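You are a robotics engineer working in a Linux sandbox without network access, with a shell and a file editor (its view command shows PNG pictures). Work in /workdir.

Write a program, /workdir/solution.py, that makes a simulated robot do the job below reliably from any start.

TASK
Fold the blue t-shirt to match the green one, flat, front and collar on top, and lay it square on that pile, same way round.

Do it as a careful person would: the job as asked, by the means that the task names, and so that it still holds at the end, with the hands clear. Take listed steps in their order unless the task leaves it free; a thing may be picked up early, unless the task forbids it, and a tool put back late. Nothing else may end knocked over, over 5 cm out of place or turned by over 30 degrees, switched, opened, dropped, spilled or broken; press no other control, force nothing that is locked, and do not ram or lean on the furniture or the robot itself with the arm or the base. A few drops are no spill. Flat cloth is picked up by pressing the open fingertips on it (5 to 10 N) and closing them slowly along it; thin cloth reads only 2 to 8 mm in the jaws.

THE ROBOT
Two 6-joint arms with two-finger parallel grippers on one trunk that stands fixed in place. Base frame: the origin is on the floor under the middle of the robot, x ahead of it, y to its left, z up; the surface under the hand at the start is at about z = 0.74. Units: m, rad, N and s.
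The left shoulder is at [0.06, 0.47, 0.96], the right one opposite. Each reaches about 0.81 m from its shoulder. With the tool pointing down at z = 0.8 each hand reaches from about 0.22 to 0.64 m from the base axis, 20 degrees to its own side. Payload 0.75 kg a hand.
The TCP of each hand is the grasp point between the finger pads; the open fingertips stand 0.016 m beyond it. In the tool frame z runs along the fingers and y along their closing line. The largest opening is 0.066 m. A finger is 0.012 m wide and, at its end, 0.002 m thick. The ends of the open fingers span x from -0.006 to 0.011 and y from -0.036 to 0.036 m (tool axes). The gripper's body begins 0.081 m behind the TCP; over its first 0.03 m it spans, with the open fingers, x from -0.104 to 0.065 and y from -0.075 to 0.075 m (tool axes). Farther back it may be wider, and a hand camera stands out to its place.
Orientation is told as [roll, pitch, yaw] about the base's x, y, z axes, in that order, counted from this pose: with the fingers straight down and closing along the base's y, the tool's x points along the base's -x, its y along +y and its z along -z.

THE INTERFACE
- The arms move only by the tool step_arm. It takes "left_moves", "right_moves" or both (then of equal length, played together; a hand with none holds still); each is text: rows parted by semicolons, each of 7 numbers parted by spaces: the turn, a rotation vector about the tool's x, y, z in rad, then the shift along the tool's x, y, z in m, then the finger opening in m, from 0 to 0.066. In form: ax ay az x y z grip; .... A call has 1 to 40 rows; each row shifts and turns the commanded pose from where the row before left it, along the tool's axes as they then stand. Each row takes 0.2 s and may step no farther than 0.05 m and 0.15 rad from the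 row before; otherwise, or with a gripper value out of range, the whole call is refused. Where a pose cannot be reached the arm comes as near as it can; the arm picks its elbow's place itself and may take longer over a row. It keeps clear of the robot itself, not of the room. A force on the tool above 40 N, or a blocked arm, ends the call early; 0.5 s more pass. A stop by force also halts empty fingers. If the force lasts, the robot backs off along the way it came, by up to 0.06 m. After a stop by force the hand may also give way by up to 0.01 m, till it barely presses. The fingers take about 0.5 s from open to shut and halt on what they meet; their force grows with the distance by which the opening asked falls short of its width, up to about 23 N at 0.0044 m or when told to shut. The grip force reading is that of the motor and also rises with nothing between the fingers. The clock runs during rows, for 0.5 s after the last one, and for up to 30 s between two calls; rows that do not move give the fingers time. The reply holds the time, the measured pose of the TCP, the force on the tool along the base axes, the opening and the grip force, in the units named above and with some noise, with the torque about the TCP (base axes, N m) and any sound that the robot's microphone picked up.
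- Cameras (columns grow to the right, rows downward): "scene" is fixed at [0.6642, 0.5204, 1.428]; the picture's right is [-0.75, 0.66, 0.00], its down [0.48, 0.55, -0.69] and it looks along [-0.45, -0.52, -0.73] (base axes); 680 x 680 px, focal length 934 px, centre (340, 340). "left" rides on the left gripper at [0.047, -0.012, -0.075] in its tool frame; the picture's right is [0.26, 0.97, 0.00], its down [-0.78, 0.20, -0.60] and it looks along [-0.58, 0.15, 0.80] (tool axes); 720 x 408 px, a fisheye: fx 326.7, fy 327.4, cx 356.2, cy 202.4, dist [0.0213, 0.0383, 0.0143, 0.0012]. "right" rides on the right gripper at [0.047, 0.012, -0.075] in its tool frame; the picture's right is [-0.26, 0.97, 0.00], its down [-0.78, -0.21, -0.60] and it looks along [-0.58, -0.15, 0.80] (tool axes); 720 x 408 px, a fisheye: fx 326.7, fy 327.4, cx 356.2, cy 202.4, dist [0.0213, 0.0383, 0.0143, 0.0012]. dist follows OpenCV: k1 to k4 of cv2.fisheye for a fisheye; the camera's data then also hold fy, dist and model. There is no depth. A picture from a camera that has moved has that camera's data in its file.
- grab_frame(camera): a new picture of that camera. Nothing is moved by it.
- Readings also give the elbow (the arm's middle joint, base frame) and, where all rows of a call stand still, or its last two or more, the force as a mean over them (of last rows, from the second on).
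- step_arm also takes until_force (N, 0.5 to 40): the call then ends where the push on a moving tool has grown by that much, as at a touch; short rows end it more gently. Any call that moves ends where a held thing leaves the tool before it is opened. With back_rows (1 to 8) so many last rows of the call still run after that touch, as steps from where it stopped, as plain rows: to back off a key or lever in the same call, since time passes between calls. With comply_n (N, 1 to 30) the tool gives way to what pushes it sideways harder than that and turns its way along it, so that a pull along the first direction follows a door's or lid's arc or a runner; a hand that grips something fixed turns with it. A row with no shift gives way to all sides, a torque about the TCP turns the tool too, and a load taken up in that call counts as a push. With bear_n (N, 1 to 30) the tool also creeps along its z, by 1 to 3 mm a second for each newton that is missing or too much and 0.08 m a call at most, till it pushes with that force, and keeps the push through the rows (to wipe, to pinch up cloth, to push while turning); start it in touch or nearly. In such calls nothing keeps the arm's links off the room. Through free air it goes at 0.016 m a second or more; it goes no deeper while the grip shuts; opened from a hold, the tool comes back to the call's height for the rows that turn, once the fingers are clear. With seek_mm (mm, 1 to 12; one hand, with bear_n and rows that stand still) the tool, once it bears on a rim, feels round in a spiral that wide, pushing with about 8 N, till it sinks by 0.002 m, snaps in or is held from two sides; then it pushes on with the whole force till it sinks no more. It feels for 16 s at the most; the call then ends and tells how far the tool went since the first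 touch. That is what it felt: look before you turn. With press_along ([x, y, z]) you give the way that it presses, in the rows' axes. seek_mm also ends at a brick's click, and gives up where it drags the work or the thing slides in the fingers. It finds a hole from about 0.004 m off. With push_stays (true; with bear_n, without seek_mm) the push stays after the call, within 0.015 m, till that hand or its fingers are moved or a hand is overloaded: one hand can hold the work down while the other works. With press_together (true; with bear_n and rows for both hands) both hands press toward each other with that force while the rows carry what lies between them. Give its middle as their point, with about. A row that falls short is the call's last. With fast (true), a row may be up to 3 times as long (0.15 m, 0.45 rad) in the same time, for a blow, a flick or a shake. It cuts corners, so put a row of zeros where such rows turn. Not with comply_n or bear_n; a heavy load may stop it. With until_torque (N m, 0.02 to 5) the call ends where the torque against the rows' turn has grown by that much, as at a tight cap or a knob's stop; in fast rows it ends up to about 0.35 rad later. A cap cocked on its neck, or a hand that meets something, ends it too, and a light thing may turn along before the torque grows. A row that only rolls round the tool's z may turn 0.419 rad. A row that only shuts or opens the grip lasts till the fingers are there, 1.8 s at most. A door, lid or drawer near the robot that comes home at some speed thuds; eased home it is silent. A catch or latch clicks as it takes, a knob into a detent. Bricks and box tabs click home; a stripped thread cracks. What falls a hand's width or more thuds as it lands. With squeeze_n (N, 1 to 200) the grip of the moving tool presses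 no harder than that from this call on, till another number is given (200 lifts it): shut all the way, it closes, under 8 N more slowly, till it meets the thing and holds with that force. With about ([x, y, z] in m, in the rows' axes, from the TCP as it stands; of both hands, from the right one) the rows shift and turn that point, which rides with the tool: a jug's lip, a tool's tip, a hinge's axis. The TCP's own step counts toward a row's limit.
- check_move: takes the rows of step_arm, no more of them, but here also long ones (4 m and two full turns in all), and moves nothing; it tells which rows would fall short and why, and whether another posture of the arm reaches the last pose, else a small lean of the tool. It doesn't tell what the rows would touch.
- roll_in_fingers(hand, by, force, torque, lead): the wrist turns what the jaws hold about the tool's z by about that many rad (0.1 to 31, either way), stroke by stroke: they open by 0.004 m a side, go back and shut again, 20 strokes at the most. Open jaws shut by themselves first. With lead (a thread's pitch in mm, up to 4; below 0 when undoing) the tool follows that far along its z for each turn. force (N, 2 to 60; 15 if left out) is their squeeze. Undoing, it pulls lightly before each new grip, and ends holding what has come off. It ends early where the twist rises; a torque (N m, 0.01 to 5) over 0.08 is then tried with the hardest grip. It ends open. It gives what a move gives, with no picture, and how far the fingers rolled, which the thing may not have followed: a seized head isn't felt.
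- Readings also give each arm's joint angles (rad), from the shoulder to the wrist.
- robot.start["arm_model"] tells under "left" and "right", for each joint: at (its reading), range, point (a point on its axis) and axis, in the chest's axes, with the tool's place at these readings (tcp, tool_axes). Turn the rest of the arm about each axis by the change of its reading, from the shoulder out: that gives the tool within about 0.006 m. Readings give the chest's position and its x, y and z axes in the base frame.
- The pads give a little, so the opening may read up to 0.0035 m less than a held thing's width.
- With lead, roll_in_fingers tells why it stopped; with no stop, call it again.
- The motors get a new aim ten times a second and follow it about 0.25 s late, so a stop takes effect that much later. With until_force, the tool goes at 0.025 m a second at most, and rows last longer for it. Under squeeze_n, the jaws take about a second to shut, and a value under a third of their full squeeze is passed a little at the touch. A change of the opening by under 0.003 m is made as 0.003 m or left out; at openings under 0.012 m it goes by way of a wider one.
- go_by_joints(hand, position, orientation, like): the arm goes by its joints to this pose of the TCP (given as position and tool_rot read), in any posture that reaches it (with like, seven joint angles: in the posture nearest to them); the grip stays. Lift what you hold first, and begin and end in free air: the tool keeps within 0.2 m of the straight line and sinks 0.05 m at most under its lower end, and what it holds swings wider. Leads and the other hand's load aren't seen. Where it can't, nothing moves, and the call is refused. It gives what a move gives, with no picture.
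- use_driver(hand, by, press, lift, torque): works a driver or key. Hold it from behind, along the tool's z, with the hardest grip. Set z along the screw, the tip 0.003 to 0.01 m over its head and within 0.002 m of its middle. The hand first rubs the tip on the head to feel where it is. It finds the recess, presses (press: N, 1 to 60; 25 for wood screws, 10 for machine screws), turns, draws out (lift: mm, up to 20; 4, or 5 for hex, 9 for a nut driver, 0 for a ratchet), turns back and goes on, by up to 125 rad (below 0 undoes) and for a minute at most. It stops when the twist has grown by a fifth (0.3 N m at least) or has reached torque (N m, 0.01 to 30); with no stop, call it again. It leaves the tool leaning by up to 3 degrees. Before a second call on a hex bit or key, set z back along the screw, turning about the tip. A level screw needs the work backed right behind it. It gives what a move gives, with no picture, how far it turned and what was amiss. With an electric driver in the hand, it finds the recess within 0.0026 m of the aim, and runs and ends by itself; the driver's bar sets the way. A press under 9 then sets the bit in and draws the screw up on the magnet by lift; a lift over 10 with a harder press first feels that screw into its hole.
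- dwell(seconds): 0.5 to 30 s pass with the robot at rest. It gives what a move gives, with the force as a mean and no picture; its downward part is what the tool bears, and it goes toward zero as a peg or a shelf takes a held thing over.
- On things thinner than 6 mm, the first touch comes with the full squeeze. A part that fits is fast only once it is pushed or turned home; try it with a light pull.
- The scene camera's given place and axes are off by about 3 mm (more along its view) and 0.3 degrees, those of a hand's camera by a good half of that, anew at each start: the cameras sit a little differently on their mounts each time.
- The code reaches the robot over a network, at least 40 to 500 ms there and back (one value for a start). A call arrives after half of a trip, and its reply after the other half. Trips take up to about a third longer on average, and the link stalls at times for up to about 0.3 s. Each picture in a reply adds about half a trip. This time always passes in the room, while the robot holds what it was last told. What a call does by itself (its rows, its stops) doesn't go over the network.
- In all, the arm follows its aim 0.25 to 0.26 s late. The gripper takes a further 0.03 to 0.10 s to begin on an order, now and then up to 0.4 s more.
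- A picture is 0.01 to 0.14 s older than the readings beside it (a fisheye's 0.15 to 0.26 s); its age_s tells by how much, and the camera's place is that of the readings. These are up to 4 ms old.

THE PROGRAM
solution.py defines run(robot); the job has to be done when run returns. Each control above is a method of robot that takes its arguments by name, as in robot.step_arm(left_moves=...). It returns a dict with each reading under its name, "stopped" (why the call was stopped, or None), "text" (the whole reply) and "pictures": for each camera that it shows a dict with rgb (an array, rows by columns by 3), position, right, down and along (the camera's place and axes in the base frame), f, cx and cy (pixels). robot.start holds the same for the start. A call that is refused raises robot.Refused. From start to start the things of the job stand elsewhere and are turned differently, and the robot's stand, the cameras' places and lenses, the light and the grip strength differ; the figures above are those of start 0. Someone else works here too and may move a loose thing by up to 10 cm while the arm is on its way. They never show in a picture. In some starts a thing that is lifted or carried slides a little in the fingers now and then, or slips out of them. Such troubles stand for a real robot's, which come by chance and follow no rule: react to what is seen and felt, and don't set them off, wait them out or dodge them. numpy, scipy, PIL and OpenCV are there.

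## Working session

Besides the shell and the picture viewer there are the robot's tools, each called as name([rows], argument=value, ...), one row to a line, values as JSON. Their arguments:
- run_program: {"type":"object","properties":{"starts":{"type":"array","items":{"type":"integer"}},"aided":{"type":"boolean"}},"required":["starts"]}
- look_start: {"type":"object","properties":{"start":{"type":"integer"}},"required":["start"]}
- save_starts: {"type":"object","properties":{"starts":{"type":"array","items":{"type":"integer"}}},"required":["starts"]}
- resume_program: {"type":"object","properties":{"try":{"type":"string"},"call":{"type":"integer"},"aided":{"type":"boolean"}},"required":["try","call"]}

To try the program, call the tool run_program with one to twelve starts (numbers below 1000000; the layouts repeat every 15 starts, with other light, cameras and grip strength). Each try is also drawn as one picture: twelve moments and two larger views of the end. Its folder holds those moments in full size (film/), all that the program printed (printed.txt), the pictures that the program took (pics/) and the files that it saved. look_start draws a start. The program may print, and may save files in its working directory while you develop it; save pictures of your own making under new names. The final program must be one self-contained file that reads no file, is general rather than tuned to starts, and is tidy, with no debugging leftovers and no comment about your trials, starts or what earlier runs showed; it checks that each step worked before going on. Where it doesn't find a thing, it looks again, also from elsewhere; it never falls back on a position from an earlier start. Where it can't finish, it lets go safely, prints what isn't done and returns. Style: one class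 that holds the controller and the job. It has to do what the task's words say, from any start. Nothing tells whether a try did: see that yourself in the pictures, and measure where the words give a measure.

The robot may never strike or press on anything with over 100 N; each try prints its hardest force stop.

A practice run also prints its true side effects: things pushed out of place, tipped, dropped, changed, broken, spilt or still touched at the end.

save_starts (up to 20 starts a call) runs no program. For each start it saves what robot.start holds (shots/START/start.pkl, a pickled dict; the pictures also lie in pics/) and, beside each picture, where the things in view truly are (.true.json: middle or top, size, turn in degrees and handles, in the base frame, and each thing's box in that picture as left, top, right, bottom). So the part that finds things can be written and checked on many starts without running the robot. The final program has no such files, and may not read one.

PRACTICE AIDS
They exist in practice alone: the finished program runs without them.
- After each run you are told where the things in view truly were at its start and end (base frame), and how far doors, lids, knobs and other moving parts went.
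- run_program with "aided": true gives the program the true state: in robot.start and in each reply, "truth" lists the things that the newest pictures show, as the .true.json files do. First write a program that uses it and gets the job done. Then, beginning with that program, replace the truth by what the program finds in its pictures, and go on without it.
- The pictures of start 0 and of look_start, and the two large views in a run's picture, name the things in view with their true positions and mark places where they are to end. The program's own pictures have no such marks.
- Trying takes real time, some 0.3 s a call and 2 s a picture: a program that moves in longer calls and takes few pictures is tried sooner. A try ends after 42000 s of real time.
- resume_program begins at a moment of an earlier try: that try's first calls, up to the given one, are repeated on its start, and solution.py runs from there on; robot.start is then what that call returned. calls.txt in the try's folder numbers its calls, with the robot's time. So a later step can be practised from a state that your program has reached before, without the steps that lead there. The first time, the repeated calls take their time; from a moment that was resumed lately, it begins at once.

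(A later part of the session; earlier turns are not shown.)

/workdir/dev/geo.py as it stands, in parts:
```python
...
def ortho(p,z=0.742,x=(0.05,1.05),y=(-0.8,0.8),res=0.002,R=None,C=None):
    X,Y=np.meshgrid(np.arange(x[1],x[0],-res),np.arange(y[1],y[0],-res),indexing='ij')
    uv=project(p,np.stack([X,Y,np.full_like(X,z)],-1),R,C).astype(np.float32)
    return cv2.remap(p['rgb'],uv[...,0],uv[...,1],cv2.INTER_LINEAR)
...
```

run_program(starts=[12,0,6], aided=true)

```text
start 12: the program ran to its end; ended at 60 s after 41 calls; force stops 0; side effects: none; picture: runs/003_start12/film.png
truly, at the start (base frame, m): blue t-shirt middle [0.502, 0.112, 0.742], its own corners (two of the hem, then the upper outer ends) [[0.288, -0.075, 0.742], [0.256, 0.256, 0.742], [0.591, 0.374, 0.742], [0.641, -0.128, 0.743]], the middle of its top edge [0.704, 0.132, 0.742], 100% lying open; folded green t-shirt middle [0.514, -0.313, 0.771], turned -92.0 degrees; folded red t-shirt middle [0.513, -0.324, 0.75], turned -95.0 degrees
truly, at the end (base frame, m): blue t-shirt middle [0.487, 0.019, 0.749], its own corners (two of the hem, then the upper outer ends) [[0.256, -0.033, 0.765], [0.271, 0.029, 0.757], [0.583, 0.043, 0.776], [0.554, -0.019, 0.75]], the middle of its top edge [0.688, 0.021, 0.742], 47% lying open; folded green t-shirt middle [0.514, -0.313, 0.771], turned -92.0 degrees; folded red t-shirt middle [0.513, -0.324, 0.75], turned -95.0 degrees
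 18] rerr=[0.7, -1.2, 0.5] F=[-1.9, -8.1, 8.6] o=0.0401 g=0.5 
  truth Lpress [[0.259, -0.054, 0.765], [0.277, 0.191, 0.743], [0.624, 0.252, 0.742], [0.559, -0.038, 0.753]] neck [0.694, -0.002, 0.742] top 0.784 c [[0.706, -0.057, 0.742], [0.624, 0.252, 0.742], [0.277, 0.191, 0.743], [0.263, -0.085, 0.748]]
Lshut    t=42.6 w=1583 l tip=[0.579, 0.214, 0.742] err=[7, -2, 19] rerr=[-1.1, -1.6, 0.3] F=[-2.5, 1.8, 14.3] o=0.0038 g=7.3 
Lshut    t=42.6 w=1583 r tip=[0.299, 0.176, 0.739] err=[7, 6, 16] rerr=[1.4, -1.3, 0.2] F=[2.3, 5.6, 10.2] o=0.0032 g=6.5 
  truth Lshut [[0.258, -0.03, 0.765], [0.284, 0.189, 0.741], [0.604, 0.254, 0.743], [0.551, -0.014, 0.754]] neck [0.686, 0.017, 0.742] top 0.782 c [[0.697, -0.038, 0.742], [0.634, 0.231, 0.747], [0.268, 0.179, 0.741], [0.265, -0.067, 0.752]]
Ltop     t=45.7 w=1653 l tip=[0.56, 0.102, 0.818] err=[-5, 5, -27] rerr=[1.7, 2.5, -0.1] F=[4.9, -3.2, -1.2] o=0.0038 g=7.3 
Ltop     t=45.7 w=1653 r tip=[0.288, 0.106, 0.773] err=[-1, -6, -21] rerr=[-2.2, 0.4, 0.3] F=[-0.4, -0.8, -2.4] o=0.0029 g=5.9 
  truth Ltop [[0.256, -0.039, 0.765], [0.277, 0.117, 0.773], [0.566, 0.122, 0.779], [0.552, -0.016, 0.754]] neck [0.686, 0.02, 0.742] top 0.834 c [[0.682, -0.051, 0.745], [0.68, 0.119, 0.75], [0.26, 0.115, 0.742], [0.263, -0.075, 0.751]]
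Ldown    t=47.9 w=1702 l tip=[0.561, -0.003, 0.756] err=[1, 4, 4] rerr=[0.7, 0.3, -0.1] F=[-6.5, 6.7, 3.9] o=0.0038 g=7.7 
Ldown    t=47.9 w=1702 r tip=[0.288, 0.07, 0.76] err=[2, 4, 8] rerr=[0.8, -0.9, 0.1] F=[-0.9, -2.1, 1.3] o=0.0032 g=6.2 
  truth Ldown [[0.254, -0.038, 0.765], [0.278, 0.08, 0.758], [0.571, 0.037, 0.771], [0.55, -0.026, 0.749]] neck [0.684, 0.016, 0.742] top 0.785 c [[0.701, 0.07, 0.742], [0.263, 0.108, 0.744], [0.261, -0.074, 0.752], [0.683, -0.056, 0.746]]
  truth Lfree [[0.256, -0.033, 0.765], [0.271, 0.029, 0.757], [0.583, 0.043, 0.776], [0.554, -0.019, 0.75]] neck [0.688, 0.021, 0.742] top 0.786 c [[0.685, -0.05, 0.745], [0.692, 0.09, 0.749], [0.267, 0.107, 0.748], [0.262, -0.071, 0.753]]
look     t=58.9 w=1892 l tip=[0.364, 0.196, 1.022] err=[4, -4, -8] rerr=[0.4, 0.4, -0.3] F=[4.4, -4.0, 0.9] o=0.0657 g=0.0 
look     t=58.9 w=1892 r tip=[0.36, -0.117, 1.02] err=[0, 3, -10] rerr=[-0.5, 0.5, 0.5] F=[1.6, 3.4, -0.2] o=0.064 g=0.1 
  truth look2 [[0.256, -0.033, 0.765], [0.271, 0.029, 0.757], [0.583, 0.043, 0.776], [0.554, -0.019, 0.75]] neck [0.688, 0.021, 0.742] top 0.786 c [[0.685, -0.05, 0.745], [0.692, 0.09, 0.749], [0.267, 0.107, 0.748], [0.262, -0.071, 0.753]]

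start 0: the program ran to its end; ended at 54 s after 41 calls; force stops 0; side effects: none; picture: runs/003_start0/film.png
truly, at the start (base frame, m): blue t-shirt middle [0.522, 0.172, 0.742], its own corners (two of the hem, then the upper outer ends) [[0.268, 0.043, 0.742], [0.319, 0.372, 0.742], [0.675, 0.403, 0.743], [0.596, -0.095, 0.743]], the middle of its top edge [0.722, 0.141, 0.742], 100% lying open; folded green t-shirt middle [0.499, -0.256, 0.771], turned -83.0 degrees; folded red t-shirt middle [0.501, -0.26, 0.75], turned -85.0 degrees
truly, at the end (base frame, m): blue t-shirt middle [0.487, 0.014, 0.749], its own corners (two of the hem, then the upper outer ends) [[0.263, -0.048, 0.757], [0.273, 0.029, 0.772], [0.586, 0.048, 0.775], [0.573, -0.005, 0.749]], the middle of its top edge [0.688, 0.025, 0.742], 45% lying open; folded green t-shirt middle [0.486, -0.29, 0.771], turned -93.0 degrees; folded red t-shirt middle [0.489, -0.291, 0.75], turned -93.0 degrees
 -0.5, -1.3] F=[-1.4, -16.9, 14.7] o=0.039 g=0.0 
  truth Lpress [[0.26, -0.041, 0.759], [0.262, 0.169, 0.742], [0.616, 0.246, 0.741], [0.575, -0.021, 0.749]] neck [0.691, -0.002, 0.742] top 0.772 c [[0.704, -0.055, 0.748], [0.616, 0.246, 0.741], [0.262, 0.169, 0.742], [0.266, -0.092, 0.755]]
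Lshut    t=43.3 w=1666 l tip=[0.567, 0.207, 0.742] err=[8, -4, 19] rerr=[-0.9, -2.0, -0.1] F=[-0.5, -1.3, 15.0] o=0.004 g=5.6 
Lshut    t=43.3 w=1666 r tip=[0.294, 0.159, 0.742] err=[12, 6, 19] rerr=[1.6, -1.3, -0.1] F=[2.9, 0.3, 9.1] o=0.0037 g=9.0 
  truth Lshut [[0.262, -0.024, 0.757], [0.278, 0.165, 0.743], [0.593, 0.251, 0.744], [0.572, -0.005, 0.749]] neck [0.689, 0.012, 0.742] top 0.772 c [[0.701, -0.041, 0.747], [0.616, 0.239, 0.744], [0.262, 0.158, 0.742], [0.269, -0.076, 0.755]]
Ltop     t=45.9 w=1731 l tip=[0.554, 0.097, 0.818] err=[-4, 5, -28] rerr=[1.8, 2.1, 0.3] F=[7.7, -5.4, -1.7] o=0.0037 g=4.7 
Ltop     t=45.9 w=1731 r tip=[0.279, 0.088, 0.769] err=[-2, -6, -23] rerr=[-2.4, 0.7, -0.1] F=[0.1, -1.5, -2.7] o=0.0032 g=7.8 
  truth Ltop [[0.26, -0.038, 0.757], [0.27, 0.091, 0.768], [0.574, 0.117, 0.775], [0.572, -0.004, 0.749]] neck [0.687, 0.022, 0.742] top 0.831 c [[0.703, -0.031, 0.747], [0.672, 0.121, 0.75], [0.253, 0.097, 0.751], [0.268, -0.09, 0.754]]
Ldown    t=47.9 w=1771 l tip=[0.559, -0.009, 0.759] err=[2, 3, 7] rerr=[0.6, -0.5, 0.0] F=[-3.0, 2.6, 2.5] o=0.0037 g=4.9 
Ldown    t=47.9 w=1771 r tip=[0.28, 0.05, 0.748] err=[-1, 1, -4] rerr=[-0.5, -0.1, 0.0] F=[3.0, 8.8, 2.6] o=0.0032 g=7.6 
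  truth Ldown [[0.26, -0.042, 0.758], [0.272, 0.052, 0.747], [0.574, 0.03, 0.776], [0.571, -0.016, 0.747]] neck [0.685, 0.018, 0.742] top 0.776 c [[0.704, -0.033, 0.747], [0.68, 0.09, 0.746], [0.257, 0.075, 0.753], [0.266, -0.094, 0.753]]
  truth Lfree [[0.263, -0.048, 0.757], [0.273, 0.029, 0.772], [0.586, 0.048, 0.775], [0.573, -0.005, 0.749]] neck [0.688, 0.025, 0.742] top 0.787 c [[0.705, -0.028, 0.746], [0.686, 0.097, 0.745], [0.258, 0.076, 0.742], [0.273, -0.099, 0.754]]
look     t=53.8 w=1869 l tip=[0.361, 0.195, 1.019] err=[1, -5, -11] rerr=[1.2, 0.7, -0.4] F=[4.7, -4.8, 1.1] o=0.0635 g=0.1 
look     t=53.8 w=1869 r tip=[0.361, -0.117, 1.016] err=[1, 3, -14] rerr=[-1.3, 1.5, 0.2] F=[-0.2, -0.7, -3.3] o=0.066 g=0.0 
  truth look2 [[0.263, -0.048, 0.757], [0.273, 0.029, 0.772], [0.586, 0.048, 0.775], [0.573, -0.005, 0.749]] neck [0.688, 0.025, 0.742] top 0.787 c [[0.705, -0.028, 0.746], [0.686, 0.097, 0.745], [0.258, 0.076, 0.742], [0.273, -0.099, 0.754]]

start 6: the program ran to its end; ended at 70 s after 41 calls; force stops 0; side effects: none; picture: runs/003_start6/film.png
truly, at the start (base frame, m): blue t-shirt middle [0.441, 0.127, 0.742], its own corners (two of the hem, then the upper outer ends) [[0.216, -0.048, 0.742], [0.203, 0.284, 0.742], [0.546, 0.384, 0.743], [0.566, -0.12, 0.743]], the middle of its top edge [0.644, 0.135, 0.742], 100% lying open; folded green t-shirt middle [0.468, -0.355, 0.771], turned -76.0 degrees; folded red t-shirt middle [0.47, -0.357, 0.75], turned -79.0 degrees
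truly, at the end (base frame, m): blue t-shirt middle [0.477, 0.038, 0.745], its own corners (two of the hem, then the upper outer ends) [[0.254, -0.036, 0.757], [0.238, 0.157, 0.742], [0.58, 0.263, 0.742], [0.591, -0.036, 0.753]], the middle of its top edge [0.678, 0.015, 0.742], 77% lying open; folded green t-shirt middle [0.468, -0.355, 0.771], turned -76.0 degrees; folded red t-shirt middle [0.47, -0.357, 0.75], turned -79.0 degrees
: the arm would meet the robot's body; short by 0.009 m and 0.0 rad)"]
  truth Lpress [[0.254, -0.036, 0.757], [0.238, 0.157, 0.742], [0.58, 0.263, 0.742], [0.591, -0.036, 0.753]] neck [0.678, 0.015, 0.742] top 0.773 c [[0.678, -0.067, 0.744], [0.58, 0.263, 0.742], [0.238, 0.157, 0.742], [0.258, -0.091, 0.744]]
Lshut    t=51.2 w=1636 l tip=[0.535, 0.218, 0.754] err=[2, -1, 31] rerr=[-0.5, -0.2, -0.2] F=[-1.9, 1.5, 0.8] o=0.0 g=20.1 
Lshut    t=51.2 w=1636 r tip=[0.264, 0.142, 0.76] err=[5, -1, 37] rerr=[-0.1, -0.7, 0.0] F=[0.5, 1.3, 0.1] o=0.0 g=23.1 
  truth Lshut [[0.254, -0.036, 0.757], [0.238, 0.157, 0.742], [0.58, 0.263, 0.742], [0.591, -0.036, 0.753]] neck [0.678, 0.015, 0.742] top 0.773 c [[0.678, -0.067, 0.744], [0.58, 0.263, 0.742], [0.238, 0.157, 0.742], [0.258, -0.091, 0.744]]
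Ltop     t=55.4 w=1649 l tip=[0.535, 0.105, 0.849] err=[-5, 5, 4] rerr=[1.7, 2.8, -0.1] F=[1.2, -0.6, -2.5] o=0.0 g=20.6 
Ltop     t=55.4 w=1649 r tip=[0.261, 0.08, 0.805] err=[-2, -5, 14] rerr=[-1.8, 0.3, 0.3] F=[0.3, 0.9, -2.6] o=0.0 g=22.6 
  truth Ltop [[0.254, -0.036, 0.757], [0.238, 0.157, 0.742], [0.58, 0.263, 0.742], [0.591, -0.036, 0.753]] neck [0.678, 0.015, 0.742] top 0.773 c [[0.678, -0.067, 0.744], [0.58, 0.263, 0.742], [0.238, 0.157, 0.742], [0.258, -0.091, 0.744]]
Ldown    t=58.4 w=1657 l tip=[0.546, -0.004, 0.787] err=[1, 0, 35] rerr=[-0.1, 0.1, -0.1] F=[1.3, -0.7, 2.1] o=0.0 g=20.1 
Ldown    t=58.4 w=1657 r tip=[0.264, 0.039, 0.774] err=[-1, -3, 22] rerr=[-1.7, 0.2, 0.2] F=[3.5, 9.3, -2.3] o=0.0 g=22.8 
  truth Ldown [[0.254, -0.036, 0.757], [0.238, 0.157, 0.742], [0.58, 0.263, 0.742], [0.591, -0.036, 0.753]] neck [0.678, 0.015, 0.742] top 0.773 c [[0.678, -0.067, 0.744], [0.58, 0.263, 0.742], [0.238, 0.157, 0.742], [0.258, -0.091, 0.744]]
  truth Lfree [[0.254, -0.036, 0.757], [0.238, 0.157, 0.742], [0.58, 0.263, 0.742], [0.591, -0.036, 0.753]] neck [0.678, 0.015, 0.742] top 0.773 c [[0.678, -0.067, 0.744], [0.58, 0.263, 0.742], [0.238, 0.157, 0.742], [0.258, -0.091, 0.744]]
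look     t=67.0 w=1682 l tip=[0.362, 0.196, 1.046] err=[2, -4, 16] rerr=[0.7, 0.9, -0.5] F=[4.2, -4.4, 0.9] o=0.064 g=0.0 
look     t=67.0 w=1682 r tip=[0.362, -0.119, 1.054] err=[2, 1, 24] rerr=[-1.1, 0.9, 0.4] F=[-1.6, -0.5, -4.1] o=0.064 g=0.2 
  truth look2 [[0.254, -0.036, 0.757], [0.238, 0.157, 0.742], [0.58, 0.263, 0.742], [0.591, -0.036, 0.753]] neck [0.678, 0.015, 0.742] top 0.773 c [[0.678, -0.067, 0.744], [0.58, 0.263, 0.742], [0.238, 0.157, 0.742], [0.258, -0.091, 0.744]]
```

```bash
cd /workdir/runs; ls -la --time-style=full-iso */solution.py */printed.txt; ls -lad --time-style=full-iso */film
```

```text
-rw-r--r-- 1 agent agent 6988 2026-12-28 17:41:11.620990614 +0000 002_start12/printed.txt
-rw-r--r-- 1 agent agent 3940 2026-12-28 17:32:11.477868476 +0000 002_start12/solution.py
-rw-r--r-- 1 agent agent 7408 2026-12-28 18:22:37.756878964 +0000 003_start0/printed.txt
-rw-r--r-- 1 agent agent 7877 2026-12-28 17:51:23.114038414 +0000 003_start0/solution.py
-rw-r--r-- 1 agent agent 7398 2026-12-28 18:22:59.312877996 +0000 003_start12/printed.txt
-rw-r--r-- 1 agent agent 7877 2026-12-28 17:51:20.860726290 +0000 003_start12/solution.py
-rw-r--r-- 1 agent agent 7563 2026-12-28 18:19:35.008887171 +0000 003_start6/printed.txt
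-rw-r--r-- 1 agent agent 7877 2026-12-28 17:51:22.872851971 +0000 003_start6/solution.py
drwxr-xr-x 2 agent agent 4096 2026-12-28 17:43:39.584983969 +0000 002_start12/film
drwxr-xr-x 2 agent agent 4096 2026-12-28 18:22:53.136878274 +0000 003_start0/film
drwxr-xr-x 2 agent agent 4096 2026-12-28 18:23:14.332877322 +0000 003_start12/film
drwxr-xr-x 2 agent agent 4096 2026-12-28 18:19:52.476886387 +0000 003_start6/film
```

```bash
cd /workdir/runs; grep -v truth 003_start12/printed.txt | cut -c1-260; echo; grep -E '^(R|L)(press|shut|down|drag)|^    ' 003_start6/printed.txt | cut -c1-420
```

```text
start    t=0.0 w=0 l tip=[0.352, 0.226, 0.987] err=[0, 0, 0] rerr=[0.0, 0.0, 0.0] F=[-0.3, 0.1, -0.4] o=0.0659 g=0.0 
start    t=0.0 w=0 r tip=[0.352, -0.038, 0.988] err=[0, 0, 0] rerr=[0.0, 0.0, 0.0] F=[-0.8, 0.3, -0.4] o=0.0659 g=0.0 
R left [ 0.31023371 -0.05651763] [0.48727012 4.        ]
R right [ 0.59189307 -0.0917455 ] [30.48727012 21.        ]
Rpress   t=3.4 w=39 l tip=[0.317, -0.06, 0.743] err=[7, -4, 21] rerr=[-1.0, -1.2, -0.2] F=[-4.4, 8.2, 17.7] o=0.0401 g=1.2 
Rpress   t=3.4 w=39 r tip=[0.595, -0.086, 0.741] err=[3, 6, 19] rerr=[1.4, -0.8, 0.2] F=[-7.4, -5.5, 10.2] o=0.0399 g=0.1 
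Rshut    t=12.3 w=654 l tip=[0.318, -0.064, 0.743] err=[8, -8, 20] rerr=[-1.7, -1.5, 0.2] F=[-0.7, 1.8, 13.8] o=0.0048 g=9.0 
Rshut    t=12.3 w=654 r tip=[0.598, -0.085, 0.741] err=[6, 7, 18] rerr=[1.3, -1.3, 0.1] F=[-1.7, 0.3, 9.7] o=0.0032 g=9.6 
Rdrag    t=15.0 w=859 l tip=[0.286, -0.117, 0.749] err=[3, 7, -16] rerr=[1.9, 0.1, 0.4] F=[0.4, -2.1, -1.2] o=0.0048 g=7.7 
Rdrag    t=15.0 w=859 r tip=[0.556, -0.185, 0.758] err=[-4, 3, -17] rerr=[0.0, 1.3, 0.3] F=[7.8, 5.0, -1.9] o=0.0032 g=9.8 
Rtop     t=17.8 w=1034 l tip=[0.282, -0.086, 0.763] err=[-1, 6, -25] rerr=[2.1, 0.4, 0.1] F=[1.7, -2.3, -3.3] o=0.0048 g=9.2 
Rtop     t=17.8 w=1034 r tip=[0.553, -0.095, 0.823] err=[-7, -3, -23] rerr=[-1.3, 2.5, -0.1] F=[-0.2, 0.4, -2.5] o=0.0032 g=9.7 
Rdown    t=20.1 w=1169 l tip=[0.285, -0.052, 0.747] err=[2, 0, -5] rerr=[0.3, -0.4, 0.3] F=[4.3, -7.9, 3.3] o=0.0048 g=8.9 
Rdown    t=20.1 w=1169 r tip=[0.558, 0.01, 0.757] err=[-2, -1, 5] rerr=[-0.2, 0.6, 0.2] F=[-6.2, -6.3, 1.6] o=0.0032 g=9.9 
look     t=30.6 w=1380 l tip=[0.361, 0.197, 1.023] err=[1, -3, -7] rerr=[0.6, 0.4, -0.1] F=[4.5, -3.9, 1.4] o=0.0636 g=0.0 
look     t=30.6 w=1380 r tip=[0.362, -0.121, 1.018] err=[2, -1, -12] rerr=[-0.8, 0.7, 0.2] F=[-1.0, 0.9, -2.4] o=0.064 g=0.1 
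pose (array([0.25562417, 0.02140145]), np.float64(-0.05333153553027009))
L left [0.57149145 0.21684162] [-28.0556719   0.       ]
L right [0.29158029 0.1696956 ] [46.9443281 32.       ]
Lpress   t=34.9 w=1404 l tip=[0.575, 0.213, 0.743] err=[3, -3, 21] rerr=[-0.8, -1.3, 0.0] F=[-7.7, 3.8, 14.9] o=0.0397 g=0.0 
Lpress   t=34.9 w=1404 r tip=[0.297, 0.174, 0.74] err=[5, 4, 18] rerr=[0.7, -1.2, 0.5] F=[-1.9, -8.1, 8.6] o=0.0401 g=0.5 
Lshut    t=42.6 w=1583 l tip=[0.579, 0.214, 0.742] err=[7, -2, 19] rerr=[-1.1, -1.6, 0.3] F=[-2.5, 1.8, 14.3] o=0.0038 g=7.3 
Lshut    t=42.6 w=1583 r tip=[0.299, 0.176, 0.739] err=[7, 6, 16] rerr=[1.4, -1.3, 0.2] F=[2.3, 5.6, 10.2] o=0.0032 g=6.5 
Ltop     t=45.7 w=1653 l tip=[0.56, 0.102, 0.818] err=[-5, 5, -27] rerr=[1.7, 2.5, -0.1] F=[4.9, -3.2, -1.2] o=0.0038 g=7.3 
Ltop     t=45.7 w=1653 r tip=[0.288, 0.106, 0.773] err=[-1, -6, -21] rerr=[-2.2, 0.4, 0.3] F=[-0.4, -0.8, -2.4] o=0.0029 g=5.9 
Ldown    t=47.9 w=1702 l tip=[0.561, -0.003, 0.756] err=[1, 4, 4] rerr=[0.7, 0.3, -0.1] F=[-6.5, 6.7, 3.9] o=0.0038 g=7.7 
Ldown    t=47.9 w=1702 r tip=[0.288, 0.07, 0.76] err=[2, 4, 8] rerr=[0.8, -0.9, 0.1] F=[-0.9, -2.1, 1.3] o=0.0032 g=6.2 
look     t=58.9 w=1892 l tip=[0.364, 0.196, 1.022] err=[4, -4, -8] rerr=[0.4, 0.4, -0.3] F=[4.4, -4.0, 0.9] o=0.0657 g=0.0 
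look     t=58.9 w=1892 r tip=[0.36, -0.117, 1.02] err=[0, 3, -10] rerr=[-0.5, 0.5, 0.5] F=[1.6, 3.4, -0.2] o=0.064 g=0.1 

Rpress   t=3.9 w=43 l tip=[0.245, -0.037, 0.742] err=[6, -6, 20] rerr=[-1.3, -0.6, -0.1] F=[-1.9, 6.1, 20.5] o=0.0381 g=2.0 
Rpress   t=3.9 w=43 r tip=[0.522, -0.076, 0.742] err=[4, 6, 20] rerr=[1.2, -0.9, 0.2] F=[-7.6, -7.0, 14.5] o=0.0403 g=0.0 
Rshut    t=16.0 w=893 l tip=[0.246, -0.039, 0.742] err=[7, -8, 19] rerr=[-1.8, -0.9, -0.2] F=[0.1, -1.3, 16.7] o=0.0038 g=9.7 
Rshut    t=16.0 w=893 r tip=[0.526, -0.075, 0.742] err=[7, 7, 19] rerr=[1.5, -1.4, 0.2] F=[-3.6, -3.4, 10.6] o=0.0038 g=7.6 
Rdrag    t=20.3 w=1177 l tip=[0.284, -0.123, 0.767] err=[1, 1, 2] rerr=[0.7, -0.0, -0.1] F=[-2.8, 7.0, 0.9] o=0.0035 g=7.5 
Rdrag    t=20.3 w=1177 r tip=[0.554, -0.185, 0.757] err=[-6, 2, -18] rerr=[-0.2, 1.2, 0.3] F=[9.3, 4.4, -2.7] o=0.0038 g=7.0 
Rdown    t=28.0 w=1382 l tip=[0.284, -0.051, 0.745] err=[0, 1, -7] rerr=[0.5, 0.0, -0.0] F=[1.8, -4.9, 3.0] o=0.0035 g=8.7 
Rdown    t=28.0 w=1382 r tip=[0.559, 0.011, 0.756] err=[-1, -1, 4] rerr=[-0.2, 0.2, 0.1] F=[-6.1, -5.9, 1.9] o=0.0038 g=7.6 
Lpress   t=46.7 w=1621 l tip=[0.535, 0.218, 0.758] err=[2, -2, 36] rerr=[-0.6, -0.3, -0.1] F=[1.1, -0.4, 2.1] o=0.0406 g=0.1 
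Lpress   t=46.7 w=1621 r tip=[0.264, 0.141, 0.763] err=[4, -2, 41] rerr=[-0.4, -0.7, -0.1] F=[-1.5, -9.6, 3.4] o=0.0395 g=0.0 
    ["right hand out of reach, approached as far as the arm can: row 10 (row 10: the arm would meet the robot's body; short by 0.009 m and 0.0 rad)"]
Lshut    t=51.2 w=1636 l tip=[0.535, 0.218, 0.754] err=[2, -1, 31] rerr=[-0.5, -0.2, -0.2] F=[-1.9, 1.5, 0.8] o=0.0 g=20.1 
Lshut    t=51.2 w=1636 r tip=[0.264, 0.142, 0.76] err=[5, -1, 37] rerr=[-0.1, -0.7, 0.0] F=[0.5, 1.3, 0.1] o=0.0 g=23.1 
Ldown    t=58.4 w=1657 l tip=[0.546, -0.004, 0.787] err=[1, 0, 35] rerr=[-0.1, 0.1, -0.1] F=[1.3, -0.7, 2.1] o=0.0 g=20.1 
Ldown    t=58.4 w=1657 r tip=[0.264, 0.039, 0.774] err=[-1, -3, 22] rerr=[-1.7, 0.2, 0.2] F=[3.5, 9.3, -2.3] o=0.0 g=22.8 
```

View /workdir/runs/003_start12/film.png

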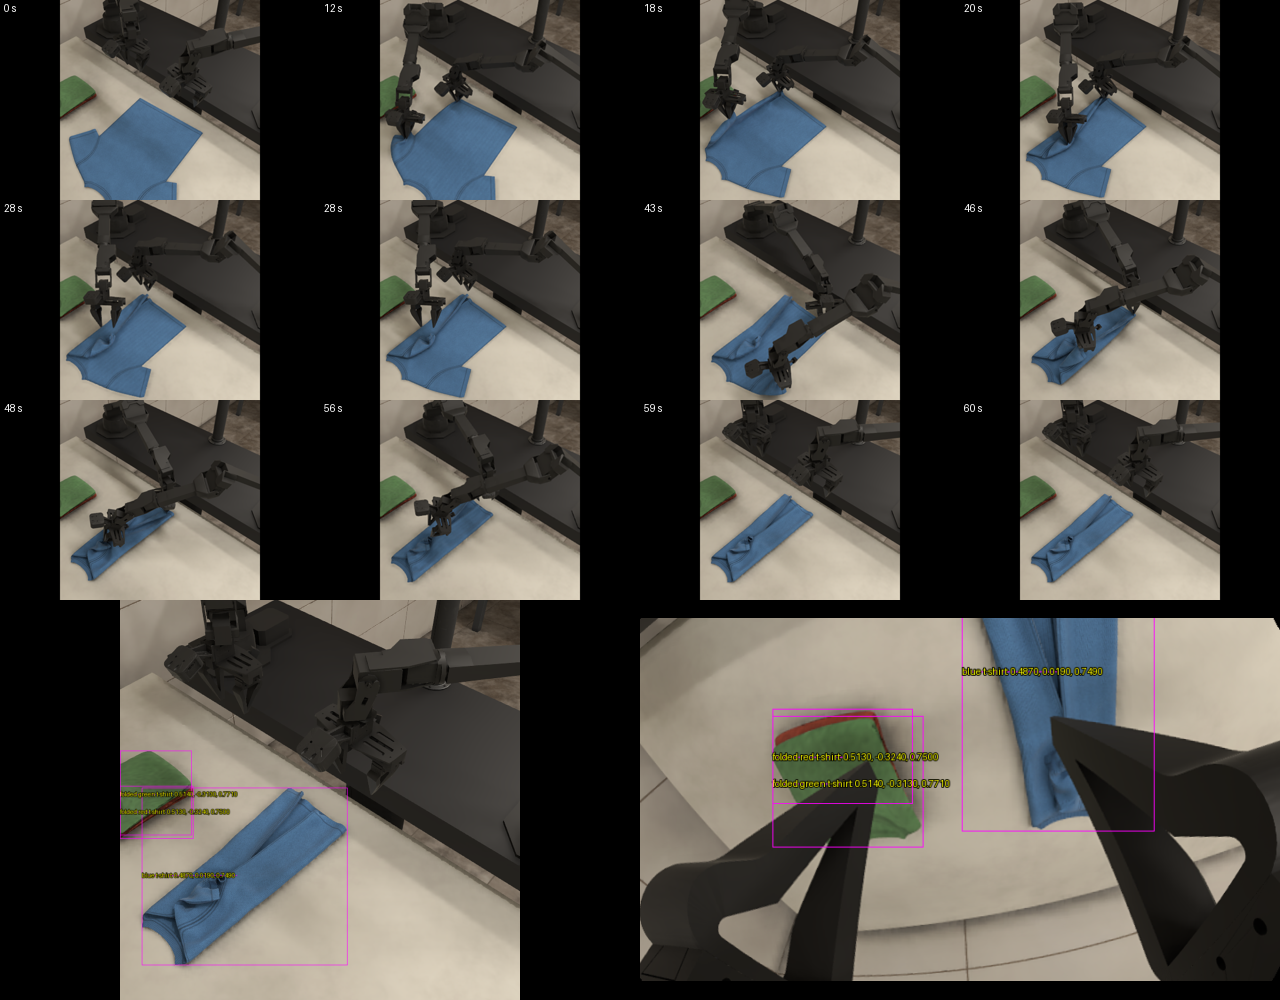

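```bash
cd /workdir/dev; cat > sheet.py <<'EOF'
import sys,pickle,numpy as np,cv2
from geo import *
def sheet(run,cam,tags=None,cols=3,out='/tmp/a.png',orth=False,scale=1.0,box=((0.18,0.80),(-0.32,0.32))):
    L=pickle.load(open(f'/workdir/runs/{run}/log.pkl','rb')); ims=[]
    for e in L:
        if e['cam'] in cam.split(',') and (not tags or e['tag'] in tags):
            im=ortho(e['pic'],0.745,box[0],box[1],0.00125) if orth else e['pic']['rgb'].copy()
            g=np.percentile(im,97); im=np.clip(im*(235/max(g,60)),0,255).astype(np.uint8)
            im=cv2.resize(im,None,fx=scale,fy=scale,interpolation=cv2.INTER_AREA)
            cv2.putText(im,e['tag']+' '+e['cam'],(5,18),0,0.6,(255,255,0),2); ims.append(im)
    return ims
def tile(ims,cols,out='/tmp/a.png'):
    H=max(i.shape[0] for i in ims); W=max(i.shape[1] for i in ims)
    ims=[cv2.copyMakeBorder(i,0,H-i.shape[0],0,W-i.shape[1],0) for i in ims]
    while len(ims)%cols: ims.append(np.zeros_like(ims[0]))
    cv2.imwrite(out,np.vstack([np.hstack(ims[i:i+cols]) for i in range(0,len(ims),cols)])[:,:,::-1])
EOF
python3 -c "
from sheet import *
tile(sheet('003_start12','scene',['Rdrag','Rtop','Rdown','look1','Ldown','look2'],orth=True),3)
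tile(sheet('003_start12','left,right',['Rpress','Rshut','Rdown','Ldown'],scale=0.6),4,'/tmp/b.png')
"
```

```text
(no output)
```

View /tmp/a.png

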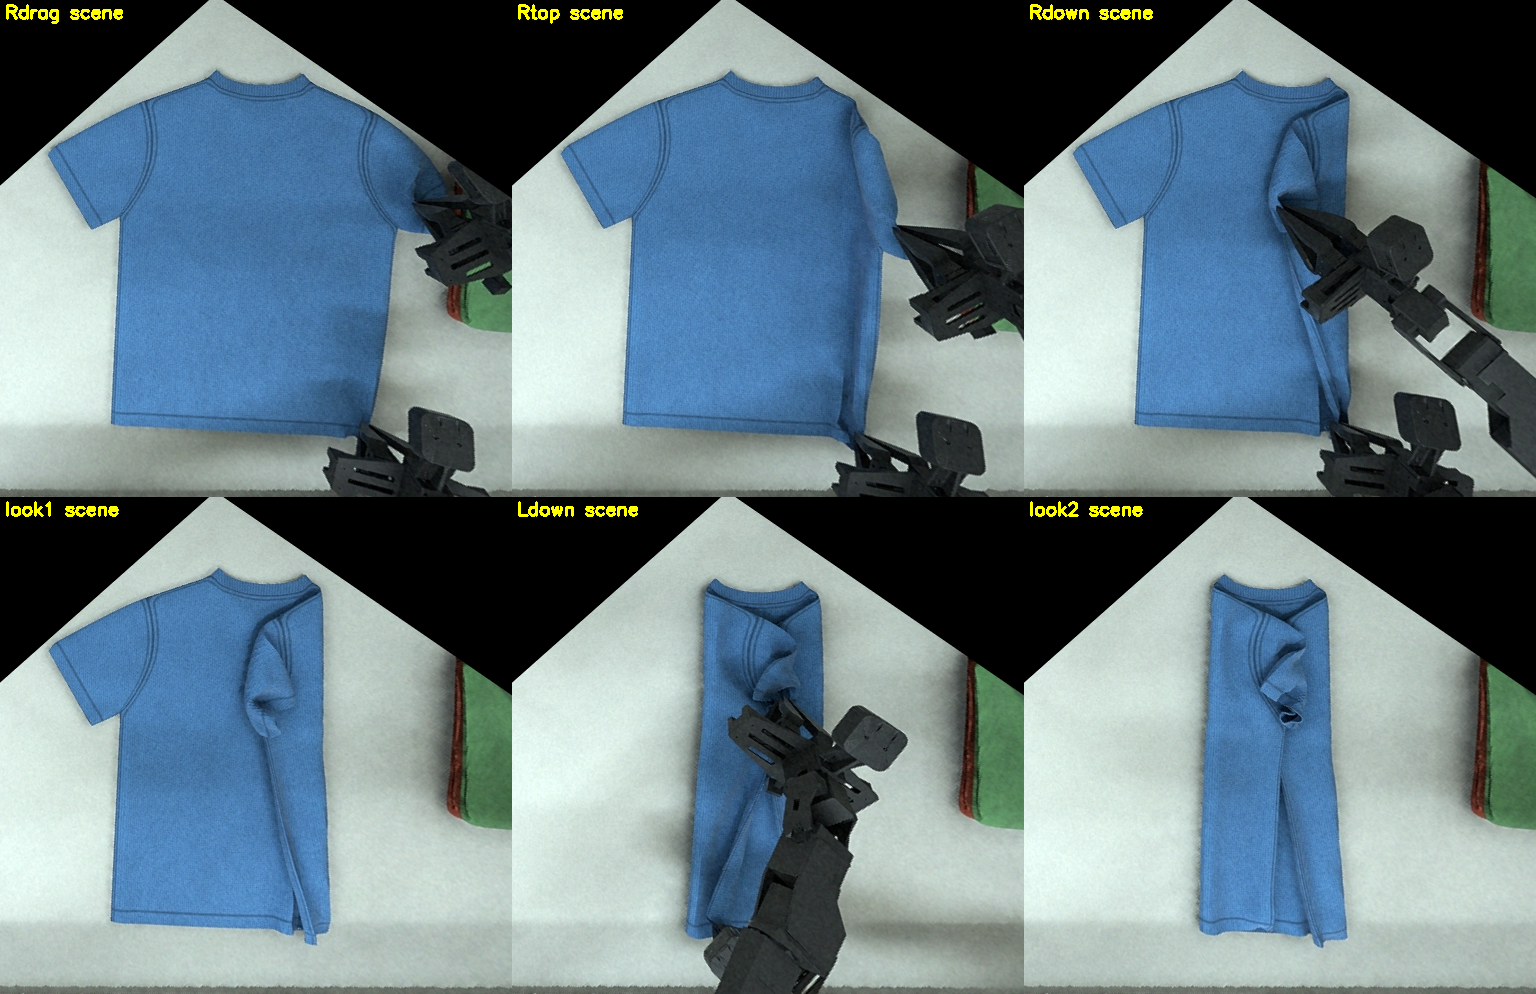

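View /tmp/b.png

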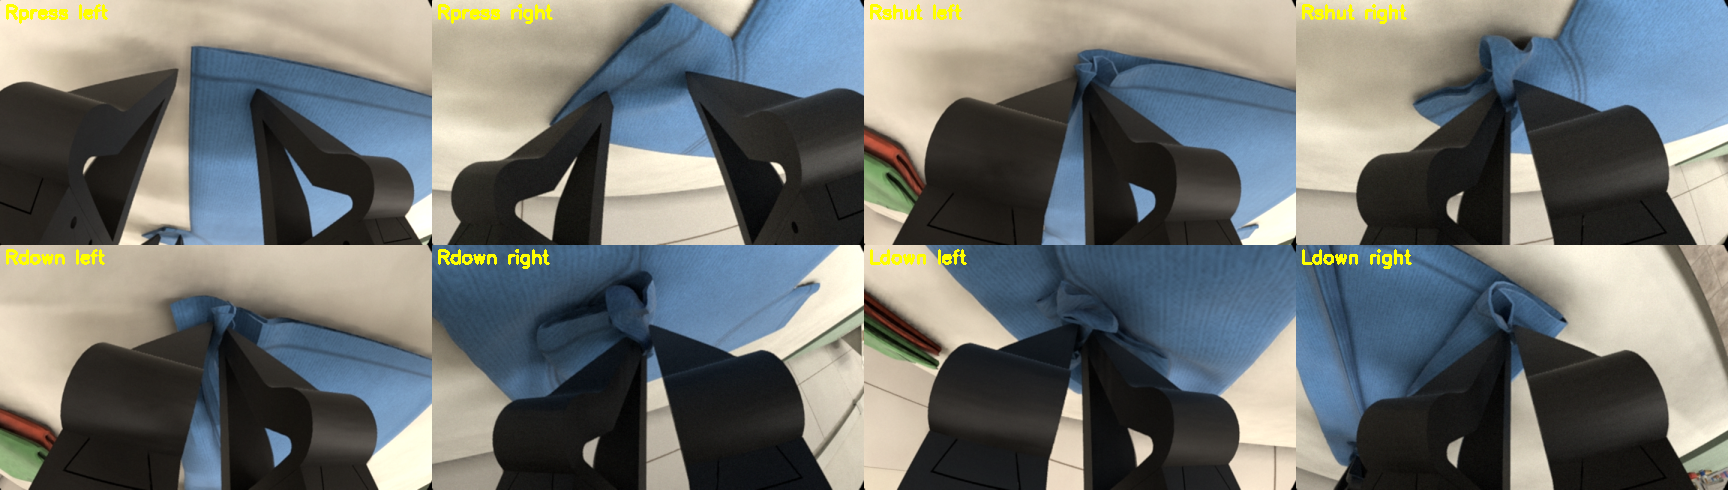

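```bash
cd /workdir/runs; paste <(cut -d' ' -f1,2,4 003_start12/calls.txt) <(cut -d' ' -f2 003_start0/calls.txt) <(cut -d' ' -f2 003_start6/calls.txt) | head -24 | tr '\n' '|'; echo; head -5 003_start12/printed.txt | cut -c1-600; cd ../dev; python3 -c "
from sheet import *
tile(sheet('003_start0','left,right',['look1','look2'],scale=0.8)+sheet('003_start6','left,right',['look1'],scale=0.8),2)
"
```

```text
1 0.2 check_move	0.1	0.3|2 3.4 step_arm	3.3	3.9|3 3.6 grab_frame	3.4	4.5|4 3.9 grab_frame	3.5	5.2|5 12.3 step_arm	13.4	16.0|6 12.5 grab_frame	13.5	16.5|7 12.8 grab_frame	13.6	17.3|8 15.0 step_arm	16.5	20.3|9 15.2 grab_frame	16.5	20.8|10 15.7 grab_frame	16.7	21.6|11 16.0 grab_frame	16.8	22.4|12 17.8 step_arm	18.8	24.8|13 18.0 grab_frame	18.8	25.5|14 20.1 step_arm	20.7	28.0|15 20.3 grab_frame	20.8	28.6|16 20.6 grab_frame	20.9	29.4|17 20.9 grab_frame	21.1	30.1|18 27.9 step_arm	27.9	37.6|19 28.1 grab_frame	28.0	38.1|20 30.6 step_arm	30.3	41.1|21 30.8 grab_frame	30.4	41.8|22 31.1 grab_frame	30.5	42.5|23 31.4 grab_frame	30.6	43.3|24 34.9 step_arm	33.8	46.7|
start    t=0.0 w=0 l tip=[0.352, 0.226, 0.987] err=[0, 0, 0] rerr=[0.0, 0.0, 0.0] F=[-0.3, 0.1, -0.4] o=0.0659 g=0.0 
start    t=0.0 w=0 r tip=[0.352, -0.038, 0.988] err=[0, 0, 0] rerr=[0.0, 0.0, 0.0] F=[-0.8, 0.3, -0.4] o=0.0659 g=0.0 
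{'stopped': None, 'text': 'left hand would fall short: row 2 (row 2: the arm is stretched; short by 0.79 m and 0.0 rad; no clear posture reaches the last pose from here)', 'left hand would fall short': 'row 2 (row 2: the arm is stretched; short by 0.79 m and 0.0 rad; no clear posture reaches the last pose from here)', 'truth': [{'name': 'blue t-shirt', 'centre': [0.502, 0.112, 0.742], 'corners': [[0.641, -0.128, 0.743], [0.591, 0.374, 0.742], [0.256, 0.256, 0.742], [0.288, -0.075, 0.742]], 'top_z': 0.748, 'own_corners': [[0.288, -0.075, 0.742], [0.256, 0.256, 0.742], [0.591, 0.374, 0.742], [0.
R left [ 0.31023371 -0.05651763] [0.48727012 4.        ]
R right [ 0.59189307 -0.0917455 ] [30.48727012 21.        ]
```

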